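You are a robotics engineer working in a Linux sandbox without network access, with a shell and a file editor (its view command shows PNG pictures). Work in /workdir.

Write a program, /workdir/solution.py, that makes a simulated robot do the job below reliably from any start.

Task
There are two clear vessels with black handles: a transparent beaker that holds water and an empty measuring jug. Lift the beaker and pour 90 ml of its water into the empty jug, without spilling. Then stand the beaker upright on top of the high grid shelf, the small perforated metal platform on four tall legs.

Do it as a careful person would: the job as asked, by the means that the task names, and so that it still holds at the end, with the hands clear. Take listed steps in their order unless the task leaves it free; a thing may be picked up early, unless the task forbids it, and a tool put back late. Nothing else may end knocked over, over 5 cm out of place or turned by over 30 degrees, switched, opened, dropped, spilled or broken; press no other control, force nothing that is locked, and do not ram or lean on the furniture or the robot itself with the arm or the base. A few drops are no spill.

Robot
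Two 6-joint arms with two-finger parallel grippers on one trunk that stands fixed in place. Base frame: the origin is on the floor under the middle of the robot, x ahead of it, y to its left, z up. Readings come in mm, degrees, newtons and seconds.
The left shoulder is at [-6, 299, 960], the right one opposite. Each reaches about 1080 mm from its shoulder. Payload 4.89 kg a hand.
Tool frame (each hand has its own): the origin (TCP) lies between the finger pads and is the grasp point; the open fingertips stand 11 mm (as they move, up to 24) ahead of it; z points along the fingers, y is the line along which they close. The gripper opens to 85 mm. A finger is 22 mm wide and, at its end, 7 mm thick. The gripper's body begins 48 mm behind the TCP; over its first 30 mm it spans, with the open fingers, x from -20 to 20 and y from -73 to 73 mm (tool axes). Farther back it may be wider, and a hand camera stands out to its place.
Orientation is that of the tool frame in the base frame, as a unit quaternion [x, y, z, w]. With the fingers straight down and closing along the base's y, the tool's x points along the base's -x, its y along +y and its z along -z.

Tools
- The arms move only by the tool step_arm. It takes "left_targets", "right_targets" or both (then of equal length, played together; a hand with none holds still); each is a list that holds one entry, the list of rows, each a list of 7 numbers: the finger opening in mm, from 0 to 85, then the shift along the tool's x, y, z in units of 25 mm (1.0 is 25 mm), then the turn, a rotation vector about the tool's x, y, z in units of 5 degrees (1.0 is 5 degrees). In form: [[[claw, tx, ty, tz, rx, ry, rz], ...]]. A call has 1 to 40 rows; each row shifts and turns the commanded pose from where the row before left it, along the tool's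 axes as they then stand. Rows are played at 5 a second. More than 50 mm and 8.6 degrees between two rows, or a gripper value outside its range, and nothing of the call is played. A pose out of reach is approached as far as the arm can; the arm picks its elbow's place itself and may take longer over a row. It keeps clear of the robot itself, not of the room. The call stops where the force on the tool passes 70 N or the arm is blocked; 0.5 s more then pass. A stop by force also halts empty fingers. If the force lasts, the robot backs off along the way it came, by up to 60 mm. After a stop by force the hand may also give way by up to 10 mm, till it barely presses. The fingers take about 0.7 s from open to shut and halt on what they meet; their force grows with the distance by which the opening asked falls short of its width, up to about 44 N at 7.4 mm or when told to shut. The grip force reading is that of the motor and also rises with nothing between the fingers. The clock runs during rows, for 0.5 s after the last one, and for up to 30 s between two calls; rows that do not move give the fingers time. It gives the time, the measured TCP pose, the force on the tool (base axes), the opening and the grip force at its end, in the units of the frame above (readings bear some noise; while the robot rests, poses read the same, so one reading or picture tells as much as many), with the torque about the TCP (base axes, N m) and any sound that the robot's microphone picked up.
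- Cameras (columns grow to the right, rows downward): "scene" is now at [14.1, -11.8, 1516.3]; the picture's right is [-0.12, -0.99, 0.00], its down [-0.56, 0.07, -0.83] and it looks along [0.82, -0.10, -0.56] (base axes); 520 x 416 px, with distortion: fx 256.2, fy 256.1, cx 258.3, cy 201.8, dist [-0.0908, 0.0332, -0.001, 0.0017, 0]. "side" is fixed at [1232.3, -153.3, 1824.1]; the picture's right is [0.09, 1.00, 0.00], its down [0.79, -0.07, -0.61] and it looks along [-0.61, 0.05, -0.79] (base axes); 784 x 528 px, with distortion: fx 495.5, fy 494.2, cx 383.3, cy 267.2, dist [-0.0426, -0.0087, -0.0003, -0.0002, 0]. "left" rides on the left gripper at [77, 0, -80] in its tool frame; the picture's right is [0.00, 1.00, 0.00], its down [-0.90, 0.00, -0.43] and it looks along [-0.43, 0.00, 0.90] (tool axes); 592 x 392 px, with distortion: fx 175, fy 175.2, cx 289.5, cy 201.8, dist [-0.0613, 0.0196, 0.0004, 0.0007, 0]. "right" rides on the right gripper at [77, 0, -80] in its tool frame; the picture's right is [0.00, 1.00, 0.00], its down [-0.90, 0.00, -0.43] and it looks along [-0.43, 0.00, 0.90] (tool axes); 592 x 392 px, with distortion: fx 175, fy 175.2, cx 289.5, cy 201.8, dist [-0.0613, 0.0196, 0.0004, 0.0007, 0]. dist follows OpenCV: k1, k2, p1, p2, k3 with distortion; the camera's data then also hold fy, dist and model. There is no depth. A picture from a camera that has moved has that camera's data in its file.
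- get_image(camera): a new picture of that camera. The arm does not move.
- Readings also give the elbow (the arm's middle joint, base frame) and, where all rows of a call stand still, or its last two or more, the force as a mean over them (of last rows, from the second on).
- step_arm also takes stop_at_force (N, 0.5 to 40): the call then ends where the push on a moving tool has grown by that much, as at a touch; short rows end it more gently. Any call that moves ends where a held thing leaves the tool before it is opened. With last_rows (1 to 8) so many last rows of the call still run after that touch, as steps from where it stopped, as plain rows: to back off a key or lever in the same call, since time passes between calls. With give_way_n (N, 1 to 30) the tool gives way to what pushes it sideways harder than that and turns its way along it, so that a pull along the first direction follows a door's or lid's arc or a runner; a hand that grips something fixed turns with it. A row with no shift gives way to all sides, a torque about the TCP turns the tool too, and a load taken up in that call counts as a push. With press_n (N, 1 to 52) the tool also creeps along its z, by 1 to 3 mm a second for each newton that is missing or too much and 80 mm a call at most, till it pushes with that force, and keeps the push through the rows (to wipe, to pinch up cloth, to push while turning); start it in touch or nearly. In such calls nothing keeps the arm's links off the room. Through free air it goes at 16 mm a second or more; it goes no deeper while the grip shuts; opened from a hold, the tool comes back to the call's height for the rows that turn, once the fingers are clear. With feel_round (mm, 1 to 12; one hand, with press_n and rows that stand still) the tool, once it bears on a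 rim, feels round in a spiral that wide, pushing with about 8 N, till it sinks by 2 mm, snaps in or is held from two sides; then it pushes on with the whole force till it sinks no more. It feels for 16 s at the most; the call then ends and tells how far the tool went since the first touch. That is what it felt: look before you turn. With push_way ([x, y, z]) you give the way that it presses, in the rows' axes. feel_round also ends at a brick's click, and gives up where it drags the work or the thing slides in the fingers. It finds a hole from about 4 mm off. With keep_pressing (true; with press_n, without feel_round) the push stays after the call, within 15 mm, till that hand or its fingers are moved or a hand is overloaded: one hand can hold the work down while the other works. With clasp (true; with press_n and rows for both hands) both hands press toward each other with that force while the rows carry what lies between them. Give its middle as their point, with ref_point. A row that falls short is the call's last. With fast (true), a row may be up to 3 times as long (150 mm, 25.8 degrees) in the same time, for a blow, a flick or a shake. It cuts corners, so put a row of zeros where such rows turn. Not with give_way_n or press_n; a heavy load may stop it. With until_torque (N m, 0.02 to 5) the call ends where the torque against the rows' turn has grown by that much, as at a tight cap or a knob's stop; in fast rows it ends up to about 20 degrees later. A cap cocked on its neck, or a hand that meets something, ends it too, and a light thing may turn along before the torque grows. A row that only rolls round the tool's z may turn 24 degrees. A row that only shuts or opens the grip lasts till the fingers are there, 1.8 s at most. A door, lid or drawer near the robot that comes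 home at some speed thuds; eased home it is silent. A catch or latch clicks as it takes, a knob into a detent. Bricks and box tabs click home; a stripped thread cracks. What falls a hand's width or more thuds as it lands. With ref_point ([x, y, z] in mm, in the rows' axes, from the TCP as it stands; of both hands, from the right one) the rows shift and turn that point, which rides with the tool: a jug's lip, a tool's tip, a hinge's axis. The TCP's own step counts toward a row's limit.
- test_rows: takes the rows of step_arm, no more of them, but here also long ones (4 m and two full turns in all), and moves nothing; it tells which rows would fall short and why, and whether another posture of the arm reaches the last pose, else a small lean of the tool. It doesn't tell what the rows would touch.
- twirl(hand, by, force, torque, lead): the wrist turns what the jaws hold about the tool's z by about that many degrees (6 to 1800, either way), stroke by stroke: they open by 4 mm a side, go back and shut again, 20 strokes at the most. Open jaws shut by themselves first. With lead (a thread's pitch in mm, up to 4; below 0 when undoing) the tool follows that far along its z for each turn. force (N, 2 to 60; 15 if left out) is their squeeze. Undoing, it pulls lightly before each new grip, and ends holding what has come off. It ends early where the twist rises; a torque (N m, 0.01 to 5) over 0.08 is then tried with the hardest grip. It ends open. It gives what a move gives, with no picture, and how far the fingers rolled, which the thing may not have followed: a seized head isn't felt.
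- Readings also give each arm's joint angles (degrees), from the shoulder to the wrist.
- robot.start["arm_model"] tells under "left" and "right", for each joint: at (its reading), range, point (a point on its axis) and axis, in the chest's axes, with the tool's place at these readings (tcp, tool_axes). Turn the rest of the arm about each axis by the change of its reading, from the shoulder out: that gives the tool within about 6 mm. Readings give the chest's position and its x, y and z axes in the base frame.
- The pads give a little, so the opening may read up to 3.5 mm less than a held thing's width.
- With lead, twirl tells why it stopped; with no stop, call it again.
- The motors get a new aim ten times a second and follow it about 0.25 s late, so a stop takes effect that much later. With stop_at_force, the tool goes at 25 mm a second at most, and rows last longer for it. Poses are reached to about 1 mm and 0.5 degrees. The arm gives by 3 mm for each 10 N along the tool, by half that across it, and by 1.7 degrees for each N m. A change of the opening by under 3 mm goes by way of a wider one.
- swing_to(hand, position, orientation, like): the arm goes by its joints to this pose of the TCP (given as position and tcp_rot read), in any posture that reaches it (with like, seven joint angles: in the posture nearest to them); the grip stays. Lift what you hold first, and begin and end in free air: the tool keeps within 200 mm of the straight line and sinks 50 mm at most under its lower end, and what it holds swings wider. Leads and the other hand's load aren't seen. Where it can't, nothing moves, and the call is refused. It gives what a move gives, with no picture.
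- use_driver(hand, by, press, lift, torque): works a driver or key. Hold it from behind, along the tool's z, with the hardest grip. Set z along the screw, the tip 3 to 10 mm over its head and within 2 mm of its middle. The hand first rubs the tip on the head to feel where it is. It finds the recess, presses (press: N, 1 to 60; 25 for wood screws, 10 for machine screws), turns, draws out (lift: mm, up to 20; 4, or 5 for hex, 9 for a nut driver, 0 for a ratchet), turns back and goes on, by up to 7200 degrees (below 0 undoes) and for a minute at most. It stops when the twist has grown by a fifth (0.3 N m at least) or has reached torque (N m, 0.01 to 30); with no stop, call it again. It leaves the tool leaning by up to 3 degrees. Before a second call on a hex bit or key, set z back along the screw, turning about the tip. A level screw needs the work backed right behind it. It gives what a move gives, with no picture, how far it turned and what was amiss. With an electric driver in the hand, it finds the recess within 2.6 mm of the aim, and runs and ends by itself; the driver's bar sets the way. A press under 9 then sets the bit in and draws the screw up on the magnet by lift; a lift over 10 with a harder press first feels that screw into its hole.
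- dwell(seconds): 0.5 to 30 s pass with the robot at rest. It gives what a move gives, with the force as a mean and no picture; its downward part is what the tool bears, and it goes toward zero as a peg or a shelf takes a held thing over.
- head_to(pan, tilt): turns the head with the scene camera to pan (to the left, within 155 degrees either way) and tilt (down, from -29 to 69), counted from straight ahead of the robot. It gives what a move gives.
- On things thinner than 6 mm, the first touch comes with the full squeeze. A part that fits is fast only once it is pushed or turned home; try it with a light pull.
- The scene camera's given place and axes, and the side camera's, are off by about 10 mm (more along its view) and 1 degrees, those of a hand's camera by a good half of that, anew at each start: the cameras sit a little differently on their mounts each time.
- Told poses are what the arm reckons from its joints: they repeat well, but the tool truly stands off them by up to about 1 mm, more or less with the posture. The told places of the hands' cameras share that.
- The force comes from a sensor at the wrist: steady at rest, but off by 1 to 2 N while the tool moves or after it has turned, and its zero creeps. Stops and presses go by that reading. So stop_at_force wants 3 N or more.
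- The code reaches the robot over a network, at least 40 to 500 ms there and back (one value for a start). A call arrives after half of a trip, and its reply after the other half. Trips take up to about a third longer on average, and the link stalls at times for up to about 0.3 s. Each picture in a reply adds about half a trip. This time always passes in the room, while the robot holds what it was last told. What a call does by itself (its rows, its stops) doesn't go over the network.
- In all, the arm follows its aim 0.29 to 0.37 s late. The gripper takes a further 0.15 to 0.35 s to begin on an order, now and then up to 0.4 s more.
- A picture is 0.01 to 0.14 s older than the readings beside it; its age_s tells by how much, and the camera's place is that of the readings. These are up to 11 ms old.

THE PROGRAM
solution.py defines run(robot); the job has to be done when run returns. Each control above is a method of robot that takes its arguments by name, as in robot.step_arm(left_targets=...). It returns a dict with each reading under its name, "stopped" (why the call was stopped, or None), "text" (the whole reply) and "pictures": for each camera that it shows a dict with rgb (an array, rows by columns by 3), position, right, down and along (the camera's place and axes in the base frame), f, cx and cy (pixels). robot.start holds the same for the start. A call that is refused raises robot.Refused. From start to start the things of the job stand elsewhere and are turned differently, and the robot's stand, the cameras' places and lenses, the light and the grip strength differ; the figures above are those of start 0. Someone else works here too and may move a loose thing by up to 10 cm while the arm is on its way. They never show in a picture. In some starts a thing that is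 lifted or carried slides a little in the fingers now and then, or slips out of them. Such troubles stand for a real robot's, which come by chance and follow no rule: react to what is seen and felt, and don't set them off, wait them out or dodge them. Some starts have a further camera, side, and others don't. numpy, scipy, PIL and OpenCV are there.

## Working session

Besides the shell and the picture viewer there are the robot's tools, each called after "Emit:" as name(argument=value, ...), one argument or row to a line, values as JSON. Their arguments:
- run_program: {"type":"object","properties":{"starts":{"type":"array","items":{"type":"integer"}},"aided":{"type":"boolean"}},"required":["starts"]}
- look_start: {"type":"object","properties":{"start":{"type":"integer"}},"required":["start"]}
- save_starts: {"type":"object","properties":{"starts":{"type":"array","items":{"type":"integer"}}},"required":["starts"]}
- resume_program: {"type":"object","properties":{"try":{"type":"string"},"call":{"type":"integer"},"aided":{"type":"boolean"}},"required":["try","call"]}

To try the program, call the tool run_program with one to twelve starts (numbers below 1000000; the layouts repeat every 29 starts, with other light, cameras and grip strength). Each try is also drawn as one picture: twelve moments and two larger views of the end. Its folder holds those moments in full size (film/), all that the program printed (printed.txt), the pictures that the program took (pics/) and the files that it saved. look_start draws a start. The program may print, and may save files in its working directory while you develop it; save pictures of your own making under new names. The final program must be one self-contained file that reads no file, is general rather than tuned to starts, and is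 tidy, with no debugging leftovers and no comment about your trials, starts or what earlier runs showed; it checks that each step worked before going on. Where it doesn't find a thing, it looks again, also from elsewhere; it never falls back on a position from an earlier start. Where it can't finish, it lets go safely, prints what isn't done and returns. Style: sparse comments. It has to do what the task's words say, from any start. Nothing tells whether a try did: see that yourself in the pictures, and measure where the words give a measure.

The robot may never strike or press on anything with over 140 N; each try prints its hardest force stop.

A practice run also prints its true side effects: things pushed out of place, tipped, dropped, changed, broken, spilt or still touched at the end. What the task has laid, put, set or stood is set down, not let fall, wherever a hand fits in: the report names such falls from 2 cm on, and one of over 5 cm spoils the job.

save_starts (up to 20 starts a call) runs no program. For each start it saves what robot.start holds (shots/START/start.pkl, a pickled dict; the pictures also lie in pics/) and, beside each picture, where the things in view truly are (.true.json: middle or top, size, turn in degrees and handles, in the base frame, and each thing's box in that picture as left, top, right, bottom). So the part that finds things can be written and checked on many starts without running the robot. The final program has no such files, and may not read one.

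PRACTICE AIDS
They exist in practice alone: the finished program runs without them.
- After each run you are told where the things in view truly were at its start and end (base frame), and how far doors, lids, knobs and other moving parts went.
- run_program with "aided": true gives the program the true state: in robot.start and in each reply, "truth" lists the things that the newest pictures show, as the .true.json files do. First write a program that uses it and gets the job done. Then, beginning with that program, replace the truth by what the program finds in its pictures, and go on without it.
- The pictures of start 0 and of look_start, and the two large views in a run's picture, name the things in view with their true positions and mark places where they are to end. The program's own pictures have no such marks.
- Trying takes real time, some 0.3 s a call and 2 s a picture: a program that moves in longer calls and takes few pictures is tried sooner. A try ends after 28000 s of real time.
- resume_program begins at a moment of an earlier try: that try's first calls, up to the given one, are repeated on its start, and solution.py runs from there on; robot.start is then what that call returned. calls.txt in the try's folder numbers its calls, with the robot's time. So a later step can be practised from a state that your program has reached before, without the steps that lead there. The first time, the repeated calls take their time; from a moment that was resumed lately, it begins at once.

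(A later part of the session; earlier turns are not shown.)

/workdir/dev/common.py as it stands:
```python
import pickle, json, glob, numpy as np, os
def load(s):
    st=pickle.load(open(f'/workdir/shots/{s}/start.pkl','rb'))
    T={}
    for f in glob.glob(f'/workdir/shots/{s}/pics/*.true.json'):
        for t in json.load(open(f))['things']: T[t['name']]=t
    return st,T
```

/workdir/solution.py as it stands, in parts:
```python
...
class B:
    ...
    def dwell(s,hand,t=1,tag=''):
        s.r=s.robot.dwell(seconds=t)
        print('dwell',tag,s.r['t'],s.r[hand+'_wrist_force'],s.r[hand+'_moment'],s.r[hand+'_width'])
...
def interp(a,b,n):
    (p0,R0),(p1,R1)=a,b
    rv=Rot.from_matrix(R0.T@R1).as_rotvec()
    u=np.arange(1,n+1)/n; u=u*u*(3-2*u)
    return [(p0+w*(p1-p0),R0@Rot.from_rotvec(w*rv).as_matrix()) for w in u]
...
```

View /workdir/dev/m.png

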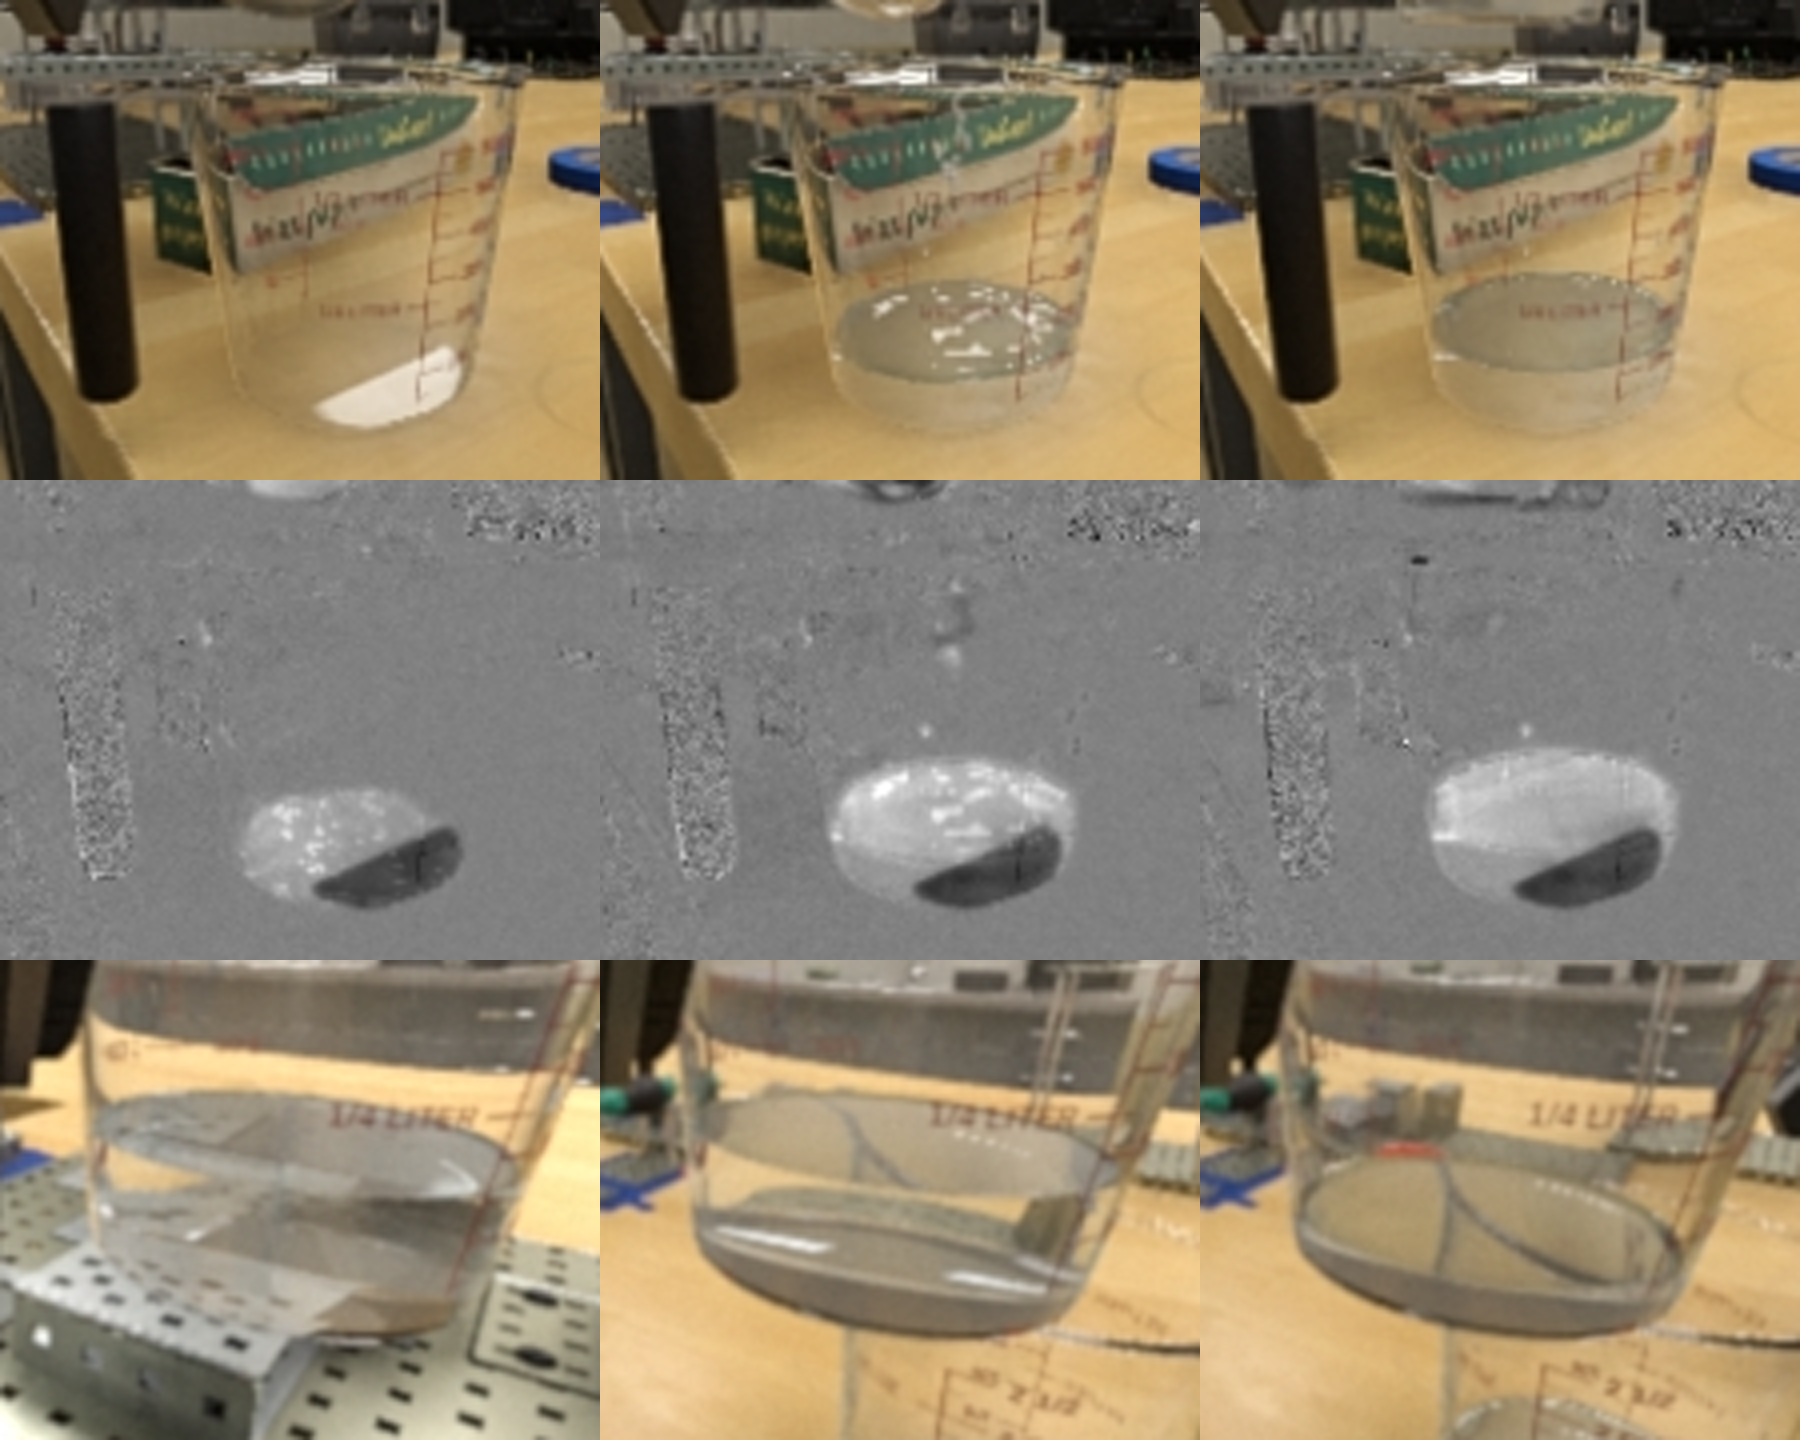

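```bash
cd /workdir; mkdir -p src; cat > src/a_head.py <<'E'
"""Pour 90 ml from the beaker into the jug, then stand the beaker on the high grid shelf.

One hand holds the beaker by its handle and pours in doses; the other hand's camera reads the jug.
Lengths are mm, angles degrees, volumes ml. A pose is (position, axes as columns).
"""
import itertools

import cv2
import numpy as np
from scipy import ndimage
from scipy.spatial.transform import Rotation

WANTED_ML = 90.0
HANDS = ("left", "right")
X, Y, UP = np.eye(3)

# Both vessels, in their own frame: origin under the middle of the base, x toward the spout.
HEIGHT = 110.0
FLOOR = 2.15
RIM_RADIUS, RIM_Z = 55.0, 108.3
LIP = np.array([72.0, 0.0, HEIGHT])
HANDLE_X, HANDLE_RADIUS, HANDLE_LOW, HANDLE_HIGH = -85.5, 9.0, 20.0, 104.0
SCALES = ((-97.0, np.arange(1, 7) * 100.0), (83.0, np.arange(1, 6) * 118.3))

SHELF_HALF = 76.0
CAMERA = np.array([77.0, 0.0, -80.0])
CAMERA_LEAN = 25.6


class Trouble(Exception):
    """A step failed."""


class Dropped(Trouble):
    """The beaker has left the fingers."""


# ---------------------------------------------------------------- geometry

def unit(v):
    v = np.asarray(v, float)
    return v / (np.linalg.norm(v, axis=-1, keepdims=True) + 1e-12)


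def turn(axis, degrees):
    x, y, z = axis
    k = np.array([[0, -z, y], [z, 0, -x], [-y, x, 0]])
    a = np.radians(degrees)
    return np.eye(3) + np.sin(a) * k + (1 - np.cos(a)) * k @ k


def rotation(vector):
    return Rotation.from_rotvec(vector, degrees=True).as_matrix()


def rotation_vector(axes):
    return Rotation.from_matrix(axes).as_rotvec(degrees=True)


def bearing(v):
    return np.degrees(np.arctan2(v[1], v[0]))


def wrap(degrees):
    return (degrees + 180) % 360 - 180


def chain(a, b):
    return a[0] + a[1] @ b[0], a[1] @ b[1]


def inverse(pose):
    return -pose[1].T @ pose[0], pose[1].T


def placed(pose, points):
    return pose[0] + np.asarray(points) @ pose[1].T


def shifted(pose, by):
    return pose[0] + by, pose[1]


def backed(pose, distance):
    return shifted(pose, -distance * pose[1][:, 2])


def apart(a, b):
    return np.linalg.norm(a[0] - b[0]), np.linalg.norm(rotation_vector(a[1].T @ b[1]))


def eased(count):
    u = np.arange(1, count + 1) / count
    return u * u * (3 - 2 * u)


def between(a, b, shares):
    twist = rotation_vector(a[1].T @ b[1])
    return [(a[0] + u * (b[0] - a[0]), a[1] @ rotation(u * twist)) for u in shares]


def tool_axes(heading, pitch, roll=0.0):
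    """Fingers along heading and pitched down, with the camera on the under side."""
    return turn(UP, heading) @ turn(Y, 90 + pitch) @ turn(UP, roll)


def camera_at(eye, heading, pitch, roll=0.0):
    axes = tool_axes(heading, pitch + CAMERA_LEAN, roll)
    return np.asarray(eye, float) - axes @ CAMERA, axes


def around(radius, degrees, z):
    a = np.radians(degrees)
    return np.stack(np.broadcast_arrays(radius * np.cos(a), radius * np.sin(a), z), -1)


def inner_radius(z):
    return 40.3 + 0.129 * z


def outer_radius(z):
    return inner_radius(z) + 2.0


def volume_at(level):
    return np.pi / 387 * (inner_radius(level) ** 3 - inner_radius(FLOOR) ** 3)


def level_of(volume):
    levels = np.linspace(FLOOR, HEIGHT, 200)
    return np.interp(volume, volume_at(levels), levels)


E
cat > src/c_arm.py <<'E'
# ---------------------------------------------------------------- arms

class Linkage:
    """Kinematics and rough bulk of one arm."""

    JOINTS = [0, 1, 3, 4, 5, 6]
    HAND = np.array([[77, 0, -85, 28], [-45, 0, -85, 28], [0, 45, -55, 30], [0, -45, -55, 30],
                     [0, 42, 0, 15], [0, -42, 0, 15], [0, 0, 10, 15]], float)

    def __init__(self, start, hand):
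        model = start["arm_model"][hand]
        chest = np.array(start["chest position"], float)
        self.home = np.array(model["at"], float)[self.JOINTS]
        self.low, self.high = (np.array(model["range"], float)[self.JOINTS] + [5, -5]).T
        self.points = np.array(model["point"], float)[self.JOINTS] + chest
        self.axes = unit(np.array(model["axis"], float)[self.JOINTS])
        self.tool = np.array(model["tcp"]) + chest, Rotation.from_quat(start[hand + "_tcp_rot"]).as_matrix()

    def forward(self, angles):
        frame, points, axes = (np.zeros(3), np.eye(3)), [], []
        for point, axis, change in zip(self.points, self.axes, angles - self.home):
            points.append(placed(frame, point))
            axes.append(frame[1] @ axis)
            step = turn(axis, change)
            frame = chain(frame, (point - step @ point, step))
        return chain(frame, self.tool), np.array(points), np.array(axes)

    def solve(self, pose, near=None):
        """Joint angles for a tool pose, or None if it is out of reach or the wrist would fold."""
        angles = np.array(self.home if near is None else near, float)
        for _ in range(40):
            (position, tool), points, axes = self.forward(angles)
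            error = np.r_[pose[0] - position, 3.5 * rotation_vector(pose[1] @ tool.T)]
            if np.linalg.norm(error) < 0.3:
                return angles if abs(angles[4] - 90) < 70 else None
            jac = np.vstack([np.radians(np.cross(axes, position - points).T), 3.5 * axes.T])
            step = np.linalg.solve(jac.T @ jac + 0.005 * np.eye(6), jac.T @ error)
            angles = np.clip(angles + step * min(1, 20 / np.abs(step).max()), self.low, self.high)
        return None

    def balls(self, angles):
        """Spheres (x, y, z, radius) that cover the links, and those that cover the hand."""
        tool, (base, shoulder, elbow, wrist1, wrist2, _), _ = self.forward(angles)
        wrist3 = placed(tool, -242 * UP)
        across, over = unit(wrist2 - wrist1), unit(wrist3 - wrist2)
        links = [(shoulder, elbow + shoulder - base, 62), (elbow, elbow + shoulder - base, 65),
                 (elbow, wrist1, 50), (wrist1 - 25 * across, wrist2, 48), (wrist2 - 25 * over, wrist3, 48),
                 (placed(tool, -265 * UP), placed(tool, -100 * UP), 46)]
        balls = [np.r_[p, radius] for a, b, radius in links
                 for p in np.linspace(a, b, 2 + int(np.linalg.norm(a - b) / 35))]
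        return np.array(balls), np.c_[placed(tool, self.HAND[:, :3]), self.HAND[:, 3]]


def gap_to_posts(balls, posts):
    """Least distance from spheres to upright cylinders (x, y, top, radius)."""
    posts = np.asarray(posts, float)[:, None]
    aside = np.linalg.norm(balls[:, :2] - posts[..., :2], axis=-1) - posts[..., 3]
    return (np.hypot(np.maximum(aside, 0), np.maximum(balls[:, 2] - posts[..., 2], 0)) - balls[:, 3]).min()


def gap_to_balls(a, b):
    return (np.linalg.norm(a[:, None, :3] - b[:, :3], axis=-1) - a[:, None, 3] - b[:, 3]).min()


def vessel_posts(pose):
    return [np.r_[placed(pose, [x, 0, HEIGHT]), radius] for x, radius in ((0, 57), (55, 18), (-78, 20))]


def vessel_balls(pose):
    return np.c_[placed(pose, [[0, 0, 20], [0, 0, 60], [0, 0, 95], [58, 0, 103]]), [48, 52, 60, 18]]


class Arms:
    """Moves the two hands and keeps the newest readings."""

    def __init__(self, robot):
        self.robot = robot
        self.reading = robot.start
        self.opening = dict.fromkeys(HANDS, 85.0)
        self.linkage = {hand: Linkage(robot.start, hand) for hand in HANDS}

    def pose(self, hand):
        axes = Rotation.from_quat(self.reading[hand + "_tcp_rot"]).as_matrix()
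        return np.array(self.reading[hand + "_position"], float), axes

    def angles(self, hand):
        return np.array(self.reading[hand + "_joint angles"], float)[Linkage.JOINTS]

    def width(self, hand):
        return self.reading[hand + "_width"]

    def follow(self, paths, **options):
        """Plays one pose a row; returns why it was stopped, if it was."""
        rows = {}
        for hand, path in paths.items():
            steps = [chain(inverse(a), b) for a, b in zip([self.pose(hand)] + path, path)]
            rows[hand] = [np.r_[self.opening[hand], shift / 25, rotation_vector(axes) / 5].tolist()
                          for shift, axes in steps]
        for first in range(0, max(map(len, rows.values())), 40):
            targets = {hand + "_targets": [part[first:first + 40]] for hand, part in rows.items()}
            self.reading = self.robot.step_arm(**targets, **options)
            if self.reading["stopped"]:
                return self.reading["stopped"]
        return None

    def move(self, goals, mm=40.0, degrees=7.5, **options):
        """Eased straight moves, at most so far a row."""
        spans = np.array([apart(self.pose(hand), goal) for hand, goal in goals.items()])
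        count = max(2, int(np.ceil(1.5 * (spans / [mm, degrees]).max())))
        return self.follow({hand: between(self.pose(hand), goal, eased(count)) for hand, goal in goals.items()},
                           **options)

    def grip(self, hand, opening, rows=3):
        self.opening[hand] = float(opening)
        self.reading = self.robot.step_arm(**{hand + "_targets": [[[float(opening)] + [0.0] * 6] * rows]})

    def wait(self, seconds):
        self.reading = self.robot.dwell(seconds=seconds)


E
cat > dev/e4.py <<'E'
import pickle
SURVEY=[((480,200,1260),0,55,0),((540,170,1180),0,45,35),((690,190,1270),-10,70,0),((740,300,1200),-50,50,0),((600,380,1200),-25,45,-35),((500,340,1150),-20,35,10)]
def run(robot):
    A=Arms(robot); log=[]; T={}
    def note(tr):
        for t in tr: T[t['name']]=t
    note(robot.start['truth'])
    def pic(cam,tag):
        r=robot.get_image(camera=cam); note(r['truth']); r['truth']=list(T.values())
        log.append((tag,cam,r,{k:v for k,v in A.reading.items() if k!='pictures'}))
        t=T['transparent beaker']
        print(tag,cam,A.reading['t'],A.reading['stopped'],A.width('left'),A.reading['left_wrist_force'],t['centre'],t['yaw'],t['tilt'],'inhand',np.round(placed(inverse(A.pose('left')),[t['centre'],t['handles'][0]])).tolist(),T['cloudy measuring jug']['centre'])
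    def ves(n):
        t=T[n]; R=turn(UP,t['yaw']); return np.array(t['centre'])+R@[12,0,-55],R
    def mv(g,*a,**k):
        s=A.move(g,*a,**k)
        e={h:np.round(apart(A.pose(h),p),1).tolist() for h,p in g.items()}
        if s or max(x[0] for x in e.values())>3: print('!!',s,e)
    try:
        for i,(e,h,p,r) in enumerate(SURVEY):
            mv({'left':camera_at(e,h,p,r),'right':camera_at((e[0],-e[1],e[2]+40),-h,p,-r)})
            pic('left',f's{i}'); pic('right',f's{i}')
        S=np.array(T['high grid shelf']['top']); B=ves('transparent beaker')
        Ra=tool_axes(63,42); G=backed((np.array([HANDLE_X,0,65]),Ra),5); g=chain(B,G)
        A.opening['left']=34
        mv({'left':shifted(backed(g,150),30*UP),'right':camera_at(S+[-70,0,190],0,60)}); pic('left','pre150'); pic('right','shelf')
        g=chain(ves('transparent beaker'),G)
        mv({'left':backed(g,100)}); pic('left','pre100'); g=chain(ves('transparent beaker'),G)
        mv({'left':backed(g,50)},15); pic('left','pre50'); g=chain(ves('transparent beaker'),G)
        mv({'left':g},5,stop_at_force=6); pic('left','at')
        A.grip('left',0); pic('left','held')
        mv({'left':shifted(g,[-4,2,50])},8); pic('left','lift')
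        mv({'left':shifted(g,[-45,25,125])},12); pic('left','lift2')
        A.wait(1.5); pic('left','lift3')
        def pour(a,yaw=-100):
            Rb=turn(UP,yaw)@turn(Y,a)
            low=-(Rb@[42-72,0,-110])[2]
            tip=J[0]+[0,0,110+max(22,low+15)]+turn(UP,yaw)@[-5,0,0]
            return chain((tip-Rb@LIP,Rb),G)
        def setup():
            best=[]
            L=A.linkage['left']; other=np.vstack([np.vstack(L.balls(L.solve(pour(a)))) for a in (0,35,70)]+[vessel_balls(chain(pour(a),inverse(G))) for a in (0,35,70)])
            for h in range(-10,100,10):
                w=camera_at(J[0]+around(-190,h,125),h,3); q=A.linkage['right'].solve(w)
                if q is None: continue
                bl=np.vstack(A.linkage['right'].balls(q))
                gs=gap_to_posts(bl,[np.r_[S,108]]),gap_to_balls(bl,other),gap_to_posts(bl,vessel_posts(J))
                rel=wrap(h-bearing(J[1][:,0]))
                best.append((max(0,40-gs[0])*5+max(0,40-gs[1])*5+max(0,50-abs(rel))*2+abs(h-50)*.2,h,np.round(gs).tolist()))
            print(best); h=min(best)[1]
            w=camera_at(J[0]+around(-190,h,125),h,3)
            return w,h
        J=ves('cloudy measuring jug')
        for k in range(3):
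            w,h=setup(); J0=J
            for i,(a,b_,c) in enumerate([(-50,0,110),(-10,55,50),(-10,-45,50),(0,0,0)]):
                mv({'right':shifted(w,turn(UP,h)@[a,b_,c])}); pic('right',f'w{i}')
            J=ves('cloudy measuring jug')
            if apart(J,J0)[0]<3: break
        mv({'left':shifted(pour(0),20*UP)},25,4); pic('left','over'); A.wait(2); pic('left','over2'); pic('right','ref')
        a0=0
        def tilt(a,rate=3):
            nonlocal a0
            A.follow({'left':[pour(a0+(a-a0)*u) for u in eased(max(3,int(abs(a-a0)/rate)))]}); a0=a
        J=ves('cloudy measuring jug'); mv({'left':pour(0)},10)
        tilt(44); pic('left','t44'); pic('right','ref44'); J=ves('cloudy measuring jug'); mv({'left':pour(44)},10)
        for a in (58,62,64.5,65.5):
            tilt(a,1.5); A.wait(3); pic('left',f'p{a}'); tilt(a-9,2.5)
            for k in range(3): A.wait(1); pic('right',f'd{a}_{k}')
        tilt(0); pic('left','up0'); A.wait(2); pic('left','up1'); pic('right','end')
        for i,(a,b_,c) in enumerate([(-50,0,-30),(-10,0,40),(-50,0,130)]):
            mv({'right':shifted(w,turn(UP,h)@[a,b_,c])}); pic('right',f'e{i}')
        mv({'right':(np.array([330,-560,1330.]),tool_axes(0,70))})
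        put=chain((S,turn(UP,-120)),G)
        p=A.pose('left'); mv({'left':(np.r_[p[0][:2],put[0][2]+50],p[1])},20)
        mv({'left':shifted(put,50*UP)},30,4); pic('left','above')
        mv({'left':shifted(put,10*UP)},10)
        s=A.follow({'left':between(A.pose('left'),shifted(put,-8*UP),np.arange(1,25)/24)},stop_at_force=4); print(s,A.pose('left')[0]-put[0],A.reading['left_moment']); pic('left','down')
        A.grip('left',34); pic('left','open')
        p=A.pose('left'); mv({'left':backed(p,55)},8); pic('left','b55'); mv({'left':backed(p,130)},20); pic('left','b130')
    finally:
        pickle.dump(log,open('log.pkl','wb'))
        print('.'+' '*1900+'.')
E
cat src/a_head.py src/c_arm.py dev/e4.py > solution.py; python3 -c "
import sys; sys.path.insert(0,'dev')
from common import *
from solution import *
st,T=load(0); L=Linkage(st,'left')
print(volume_at(90.9),level_of(90))
B=(np.array([943,-181,946])+turn(UP,-113)@[12,0,-55],turn(UP,-113))
for psi,p in ((63,42),(63,40),(66,42),(63,44)):
  g=chain(B,backed((np.array([HANDLE_X,0,65]),tool_axes(psi,p)),5))
  print([None if q is None else q[2].round() for q in map(L.solve,(g,shifted(g,[-4,2,50]),shifted(g,[-45,25,125]),shifted(backed(g,150),30*UP)))])
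"
```

```text
600.7858162480322 18.66638249039137
[np.float64(17.0), np.float64(15.0), np.float64(34.0), np.float64(52.0)]
[np.float64(21.0), np.float64(19.0), np.float64(37.0), np.float64(55.0)]
[np.float64(20.0), np.float64(17.0), np.float64(35.0), np.float64(54.0)]
[np.float64(13.0), np.float64(7.0), np.float64(31.0), np.float64(49.0)]
```

```bash
cd /workdir && ls . src dev runs && cat src/a_head.py src/c_arm.py dev/e4.py
```

```text
.:
dev
pics
runs
shots
solution.py
src
start0

dev:
004_start2.pkl
004_start28.pkl
ba.py
cam.py
clear.py
common.py
e1.py
e2.py
e3.py
e4.py
kin.py
lib0.py
lv1.py
m.png
m2.png
mont.py
ortho.py
r5.pkl
unwrap.py

runs:
003_start0
004_start2
004_start28
005_start10

src:
a_head.py
c_arm.py
"""Pour 90 ml from the beaker into the jug, then stand the beaker on the high grid shelf.

One hand holds the beaker by its handle and pours in doses; the other hand's camera reads the jug.
Lengths are mm, angles degrees, volumes ml. A pose is (position, axes as columns).
"""
import itertools

import cv2
import numpy as np
from scipy import ndimage
from scipy.spatial.transform import Rotation

WANTED_ML = 90.0
HANDS = ("left", "right")
X, Y, UP = np.eye(3)

# Both vessels, in their own frame: origin under the middle of the base, x toward the spout.
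HEIGHT = 110.0
FLOOR = 2.15
RIM_RADIUS, RIM_Z = 55.0, 108.3
LIP = np.array([72.0, 0.0, HEIGHT])
HANDLE_X, HANDLE_RADIUS, HANDLE_LOW, HANDLE_HIGH = -85.5, 9.0, 20.0, 104.0
SCALES = ((-97.0, np.arange(1, 7) * 100.0), (83.0, np.arange(1, 6) * 118.3))

SHELF_HALF = 76.0
CAMERA = np.array([77.0, 0.0, -80.0])
CAMERA_LEAN = 25.6


class Trouble(Exception):
    """A step failed."""


class Dropped(Trouble):
    """The beaker has left the fingers."""


# ---------------------------------------------------------------- geometry

def unit(v):
    v = np.asarray(v, float)
    return v / (np.linalg.norm(v, axis=-1, keepdims=True) + 1e-12)


def turn(axis, degrees):
    x, y, z = axis
    k = np.array([[0, -z, y], [z, 0, -x], [-y, x, 0]])
    a = np.radians(degrees)
    return np.eye(3) + np.sin(a) * k + (1 - np.cos(a)) * k @ k


def rotation(vector):
    return Rotation.from_rotvec(vector, degrees=True).as_matrix()


def rotation_vector(axes):
    return Rotation.from_matrix(axes).as_rotvec(degrees=True)


def bearing(v):
    return np.degrees(np.arctan2(v[1], v[0]))


def wrap(degrees):
    return (degrees + 180) % 360 - 180


def chain(a, b):
    return a[0] + a[1] @ b[0], a[1] @ b[1]


def inverse(pose):
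    return -pose[1].T @ pose[0], pose[1].T


def placed(pose, points):
    return pose[0] + np.asarray(points) @ pose[1].T


def shifted(pose, by):
    return pose[0] + by, pose[1]


def backed(pose, distance):
    return shifted(pose, -distance * pose[1][:, 2])


def apart(a, b):
    return np.linalg.norm(a[0] - b[0]), np.linalg.norm(rotation_vector(a[1].T @ b[1]))


def eased(count):
    u = np.arange(1, count + 1) / count
    return u * u * (3 - 2 * u)


def between(a, b, shares):
    twist = rotation_vector(a[1].T @ b[1])
    return [(a[0] + u * (b[0] - a[0]), a[1] @ rotation(u * twist)) for u in shares]


def tool_axes(heading, pitch, roll=0.0):
    """Fingers along heading and pitched down, with the camera on the under side."""
    return turn(UP, heading) @ turn(Y, 90 + pitch) @ turn(UP, roll)


def camera_at(eye, heading, pitch, roll=0.0):
    axes = tool_axes(heading, pitch + CAMERA_LEAN, roll)
    return np.asarray(eye, float) - axes @ CAMERA, axes


def around(radius, degrees, z):
    a = np.radians(degrees)
    return np.stack(np.broadcast_arrays(radius * np.cos(a), radius * np.sin(a), z), -1)


def inner_radius(z):
    return 40.3 + 0.129 * z


def outer_radius(z):
    return inner_radius(z) + 2.0


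def volume_at(level):
    return np.pi / 387 * (inner_radius(level) ** 3 - inner_radius(FLOOR) ** 3)


def level_of(volume):
    levels = np.linspace(FLOOR, HEIGHT, 200)
    return np.interp(volume, volume_at(levels), levels)


# ---------------------------------------------------------------- arms

class Linkage:
    """Kinematics and rough bulk of one arm."""

    JOINTS = [0, 1, 3, 4, 5, 6]
    HAND = np.array([[77, 0, -85, 28], [-45, 0, -85, 28], [0, 45, -55, 30], [0, -45, -55, 30],
                     [0, 42, 0, 15], [0, -42, 0, 15], [0, 0, 10, 15]], float)

    def __init__(self, start, hand):
        model = start["arm_model"][hand]
        chest = np.array(start["chest position"], float)
        self.home = np.array(model["at"], float)[self.JOINTS]
        self.low, self.high = (np.array(model["range"], float)[self.JOINTS] + [5, -5]).T
        self.points = np.array(model["point"], float)[self.JOINTS] + chest
        self.axes = unit(np.array(model["axis"], float)[self.JOINTS])
        self.tool = np.array(model["tcp"]) + chest, Rotation.from_quat(start[hand + "_tcp_rot"]).as_matrix()

    def forward(self, angles):
        frame, points, axes = (np.zeros(3), np.eye(3)), [], []
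        for point, axis, change in zip(self.points, self.axes, angles - self.home):
            points.append(placed(frame, point))
            axes.append(frame[1] @ axis)
            step = turn(axis, change)
            frame = chain(frame, (point - step @ point, step))
        return chain(frame, self.tool), np.array(points), np.array(axes)

    def solve(self, pose, near=None):
        """Joint angles for a tool pose, or None if it is out of reach or the wrist would fold."""
        angles = np.array(self.home if near is None else near, float)
        for _ in range(40):
            (position, tool), points, axes = self.forward(angles)
            error = np.r_[pose[0] - position, 3.5 * rotation_vector(pose[1] @ tool.T)]
            if np.linalg.norm(error) < 0.3:
                return angles if abs(angles[4] - 90) < 70 else None
            jac = np.vstack([np.radians(np.cross(axes, position - points).T), 3.5 * axes.T])
            step = np.linalg.solve(jac.T @ jac + 0.005 * np.eye(6), jac.T @ error)
            angles = np.clip(angles + step * min(1, 20 / np.abs(step).max()), self.low, self.high)
        return None

    def balls(self, angles):
        """Spheres (x, y, z, radius) that cover the links, and those that cover the hand."""
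        tool, (base, shoulder, elbow, wrist1, wrist2, _), _ = self.forward(angles)
        wrist3 = placed(tool, -242 * UP)
        across, over = unit(wrist2 - wrist1), unit(wrist3 - wrist2)
        links = [(shoulder, elbow + shoulder - base, 62), (elbow, elbow + shoulder - base, 65),
                 (elbow, wrist1, 50), (wrist1 - 25 * across, wrist2, 48), (wrist2 - 25 * over, wrist3, 48),
                 (placed(tool, -265 * UP), placed(tool, -100 * UP), 46)]
        balls = [np.r_[p, radius] for a, b, radius in links
                 for p in np.linspace(a, b, 2 + int(np.linalg.norm(a - b) / 35))]
        return np.array(balls), np.c_[placed(tool, self.HAND[:, :3]), self.HAND[:, 3]]


def gap_to_posts(balls, posts):
    """Least distance from spheres to upright cylinders (x, y, top, radius)."""
    posts = np.asarray(posts, float)[:, None]
    aside = np.linalg.norm(balls[:, :2] - posts[..., :2], axis=-1) - posts[..., 3]
    return (np.hypot(np.maximum(aside, 0), np.maximum(balls[:, 2] - posts[..., 2], 0)) - balls[:, 3]).min()


def gap_to_balls(a, b):
    return (np.linalg.norm(a[:, None, :3] - b[:, :3], axis=-1) - a[:, None, 3] - b[:, 3]).min()


def vessel_posts(pose):
    return [np.r_[placed(pose, [x, 0, HEIGHT]), radius] for x, radius in ((0, 57), (55, 18), (-78, 20))]


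def vessel_balls(pose):
    return np.c_[placed(pose, [[0, 0, 20], [0, 0, 60], [0, 0, 95], [58, 0, 103]]), [48, 52, 60, 18]]


class Arms:
    """Moves the two hands and keeps the newest readings."""

    def __init__(self, robot):
        self.robot = robot
        self.reading = robot.start
        self.opening = dict.fromkeys(HANDS, 85.0)
        self.linkage = {hand: Linkage(robot.start, hand) for hand in HANDS}

    def pose(self, hand):
        axes = Rotation.from_quat(self.reading[hand + "_tcp_rot"]).as_matrix()
        return np.array(self.reading[hand + "_position"], float), axes

    def angles(self, hand):
        return np.array(self.reading[hand + "_joint angles"], float)[Linkage.JOINTS]

    def width(self, hand):
        return self.reading[hand + "_width"]

    def follow(self, paths, **options):
        """Plays one pose a row; returns why it was stopped, if it was."""
        rows = {}
        for hand, path in paths.items():
            steps = [chain(inverse(a), b) for a, b in zip([self.pose(hand)] + path, path)]
            rows[hand] = [np.r_[self.opening[hand], shift / 25, rotation_vector(axes) / 5].tolist()
                          for shift, axes in steps]
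        for first in range(0, max(map(len, rows.values())), 40):
            targets = {hand + "_targets": [part[first:first + 40]] for hand, part in rows.items()}
            self.reading = self.robot.step_arm(**targets, **options)
            if self.reading["stopped"]:
                return self.reading["stopped"]
        return None

    def move(self, goals, mm=40.0, degrees=7.5, **options):
        """Eased straight moves, at most so far a row."""
        spans = np.array([apart(self.pose(hand), goal) for hand, goal in goals.items()])
        count = max(2, int(np.ceil(1.5 * (spans / [mm, degrees]).max())))
        return self.follow({hand: between(self.pose(hand), goal, eased(count)) for hand, goal in goals.items()},
                           **options)

    def grip(self, hand, opening, rows=3):
        self.opening[hand] = float(opening)
        self.reading = self.robot.step_arm(**{hand + "_targets": [[[float(opening)] + [0.0] * 6] * rows]})

    def wait(self, seconds):
        self.reading = self.robot.dwell(seconds=seconds)


import pickle
SURVEY=[((480,200,1260),0,55,0),((540,170,1180),0,45,35),((690,190,1270),-10,70,0),((740,300,1200),-50,50,0),((600,380,1200),-25,45,-35),((500,340,1150),-20,35,10)]
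def run(robot):
    A=Arms(robot); log=[]; T={}
    def note(tr):
        for t in tr: T[t['name']]=t
    note(robot.start['truth'])
    def pic(cam,tag):
        r=robot.get_image(camera=cam); note(r['truth']); r['truth']=list(T.values())
        log.append((tag,cam,r,{k:v for k,v in A.reading.items() if k!='pictures'}))
        t=T['transparent beaker']
        print(tag,cam,A.reading['t'],A.reading['stopped'],A.width('left'),A.reading['left_wrist_force'],t['centre'],t['yaw'],t['tilt'],'inhand',np.round(placed(inverse(A.pose('left')),[t['centre'],t['handles'][0]])).tolist(),T['cloudy measuring jug']['centre'])
    def ves(n):
        t=T[n]; R=turn(UP,t['yaw']); return np.array(t['centre'])+R@[12,0,-55],R
    def mv(g,*a,**k):
        s=A.move(g,*a,**k)
        e={h:np.round(apart(A.pose(h),p),1).tolist() for h,p in g.items()}
        if s or max(x[0] for x in e.values())>3: print('!!',s,e)
    try:
        for i,(e,h,p,r) in enumerate(SURVEY):
            mv({'left':camera_at(e,h,p,r),'right':camera_at((e[0],-e[1],e[2]+40),-h,p,-r)})
            pic('left',f's{i}'); pic('right',f's{i}')
        S=np.array(T['high grid shelf']['top']); B=ves('transparent beaker')
        Ra=tool_axes(63,42); G=backed((np.array([HANDLE_X,0,65]),Ra),5); g=chain(B,G)
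        A.opening['left']=34
        mv({'left':shifted(backed(g,150),30*UP),'right':camera_at(S+[-70,0,190],0,60)}); pic('left','pre150'); pic('right','shelf')
        g=chain(ves('transparent beaker'),G)
        mv({'left':backed(g,100)}); pic('left','pre100'); g=chain(ves('transparent beaker'),G)
        mv({'left':backed(g,50)},15); pic('left','pre50'); g=chain(ves('transparent beaker'),G)
        mv({'left':g},5,stop_at_force=6); pic('left','at')
        A.grip('left',0); pic('left','held')
        mv({'left':shifted(g,[-4,2,50])},8); pic('left','lift')
        mv({'left':shifted(g,[-45,25,125])},12); pic('left','lift2')
        A.wait(1.5); pic('left','lift3')
        def pour(a,yaw=-100):
            Rb=turn(UP,yaw)@turn(Y,a)
            low=-(Rb@[42-72,0,-110])[2]
            tip=J[0]+[0,0,110+max(22,low+15)]+turn(UP,yaw)@[-5,0,0]
            return chain((tip-Rb@LIP,Rb),G)
        def setup():
            best=[]
            L=A.linkage['left']; other=np.vstack([np.vstack(L.balls(L.solve(pour(a)))) for a in (0,35,70)]+[vessel_balls(chain(pour(a),inverse(G))) for a in (0,35,70)])
            for h in range(-10,100,10):
                w=camera_at(J[0]+around(-190,h,125),h,3); q=A.linkage['right'].solve(w)
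                if q is None: continue
                bl=np.vstack(A.linkage['right'].balls(q))
                gs=gap_to_posts(bl,[np.r_[S,108]]),gap_to_balls(bl,other),gap_to_posts(bl,vessel_posts(J))
                rel=wrap(h-bearing(J[1][:,0]))
                best.append((max(0,40-gs[0])*5+max(0,40-gs[1])*5+max(0,50-abs(rel))*2+abs(h-50)*.2,h,np.round(gs).tolist()))
            print(best); h=min(best)[1]
            w=camera_at(J[0]+around(-190,h,125),h,3)
            return w,h
        J=ves('cloudy measuring jug')
        for k in range(3):
            w,h=setup(); J0=J
            for i,(a,b_,c) in enumerate([(-50,0,110),(-10,55,50),(-10,-45,50),(0,0,0)]):
                mv({'right':shifted(w,turn(UP,h)@[a,b_,c])}); pic('right',f'w{i}')
            J=ves('cloudy measuring jug')
            if apart(J,J0)[0]<3: break
        mv({'left':shifted(pour(0),20*UP)},25,4); pic('left','over'); A.wait(2); pic('left','over2'); pic('right','ref')
        a0=0
        def tilt(a,rate=3):
            nonlocal a0
            A.follow({'left':[pour(a0+(a-a0)*u) for u in eased(max(3,int(abs(a-a0)/rate)))]}); a0=a
        J=ves('cloudy measuring jug'); mv({'left':pour(0)},10)
        tilt(44); pic('left','t44'); pic('right','ref44'); J=ves('cloudy measuring jug'); mv({'left':pour(44)},10)
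        for a in (58,62,64.5,65.5):
            tilt(a,1.5); A.wait(3); pic('left',f'p{a}'); tilt(a-9,2.5)
            for k in range(3): A.wait(1); pic('right',f'd{a}_{k}')
        tilt(0); pic('left','up0'); A.wait(2); pic('left','up1'); pic('right','end')
        for i,(a,b_,c) in enumerate([(-50,0,-30),(-10,0,40),(-50,0,130)]):
            mv({'right':shifted(w,turn(UP,h)@[a,b_,c])}); pic('right',f'e{i}')
        mv({'right':(np.array([330,-560,1330.]),tool_axes(0,70))})
        put=chain((S,turn(UP,-120)),G)
        p=A.pose('left'); mv({'left':(np.r_[p[0][:2],put[0][2]+50],p[1])},20)
        mv({'left':shifted(put,50*UP)},30,4); pic('left','above')
        mv({'left':shifted(put,10*UP)},10)
        s=A.follow({'left':between(A.pose('left'),shifted(put,-8*UP),np.arange(1,25)/24)},stop_at_force=4); print(s,A.pose('left')[0]-put[0],A.reading['left_moment']); pic('left','down')
        A.grip('left',34); pic('left','open')
        p=A.pose('left'); mv({'left':backed(p,55)},8); pic('left','b55'); mv({'left':backed(p,130)},20); pic('left','b130')
    finally:
        pickle.dump(log,open('log.pkl','wb'))
        print('.'+' '*1900+'.')
```

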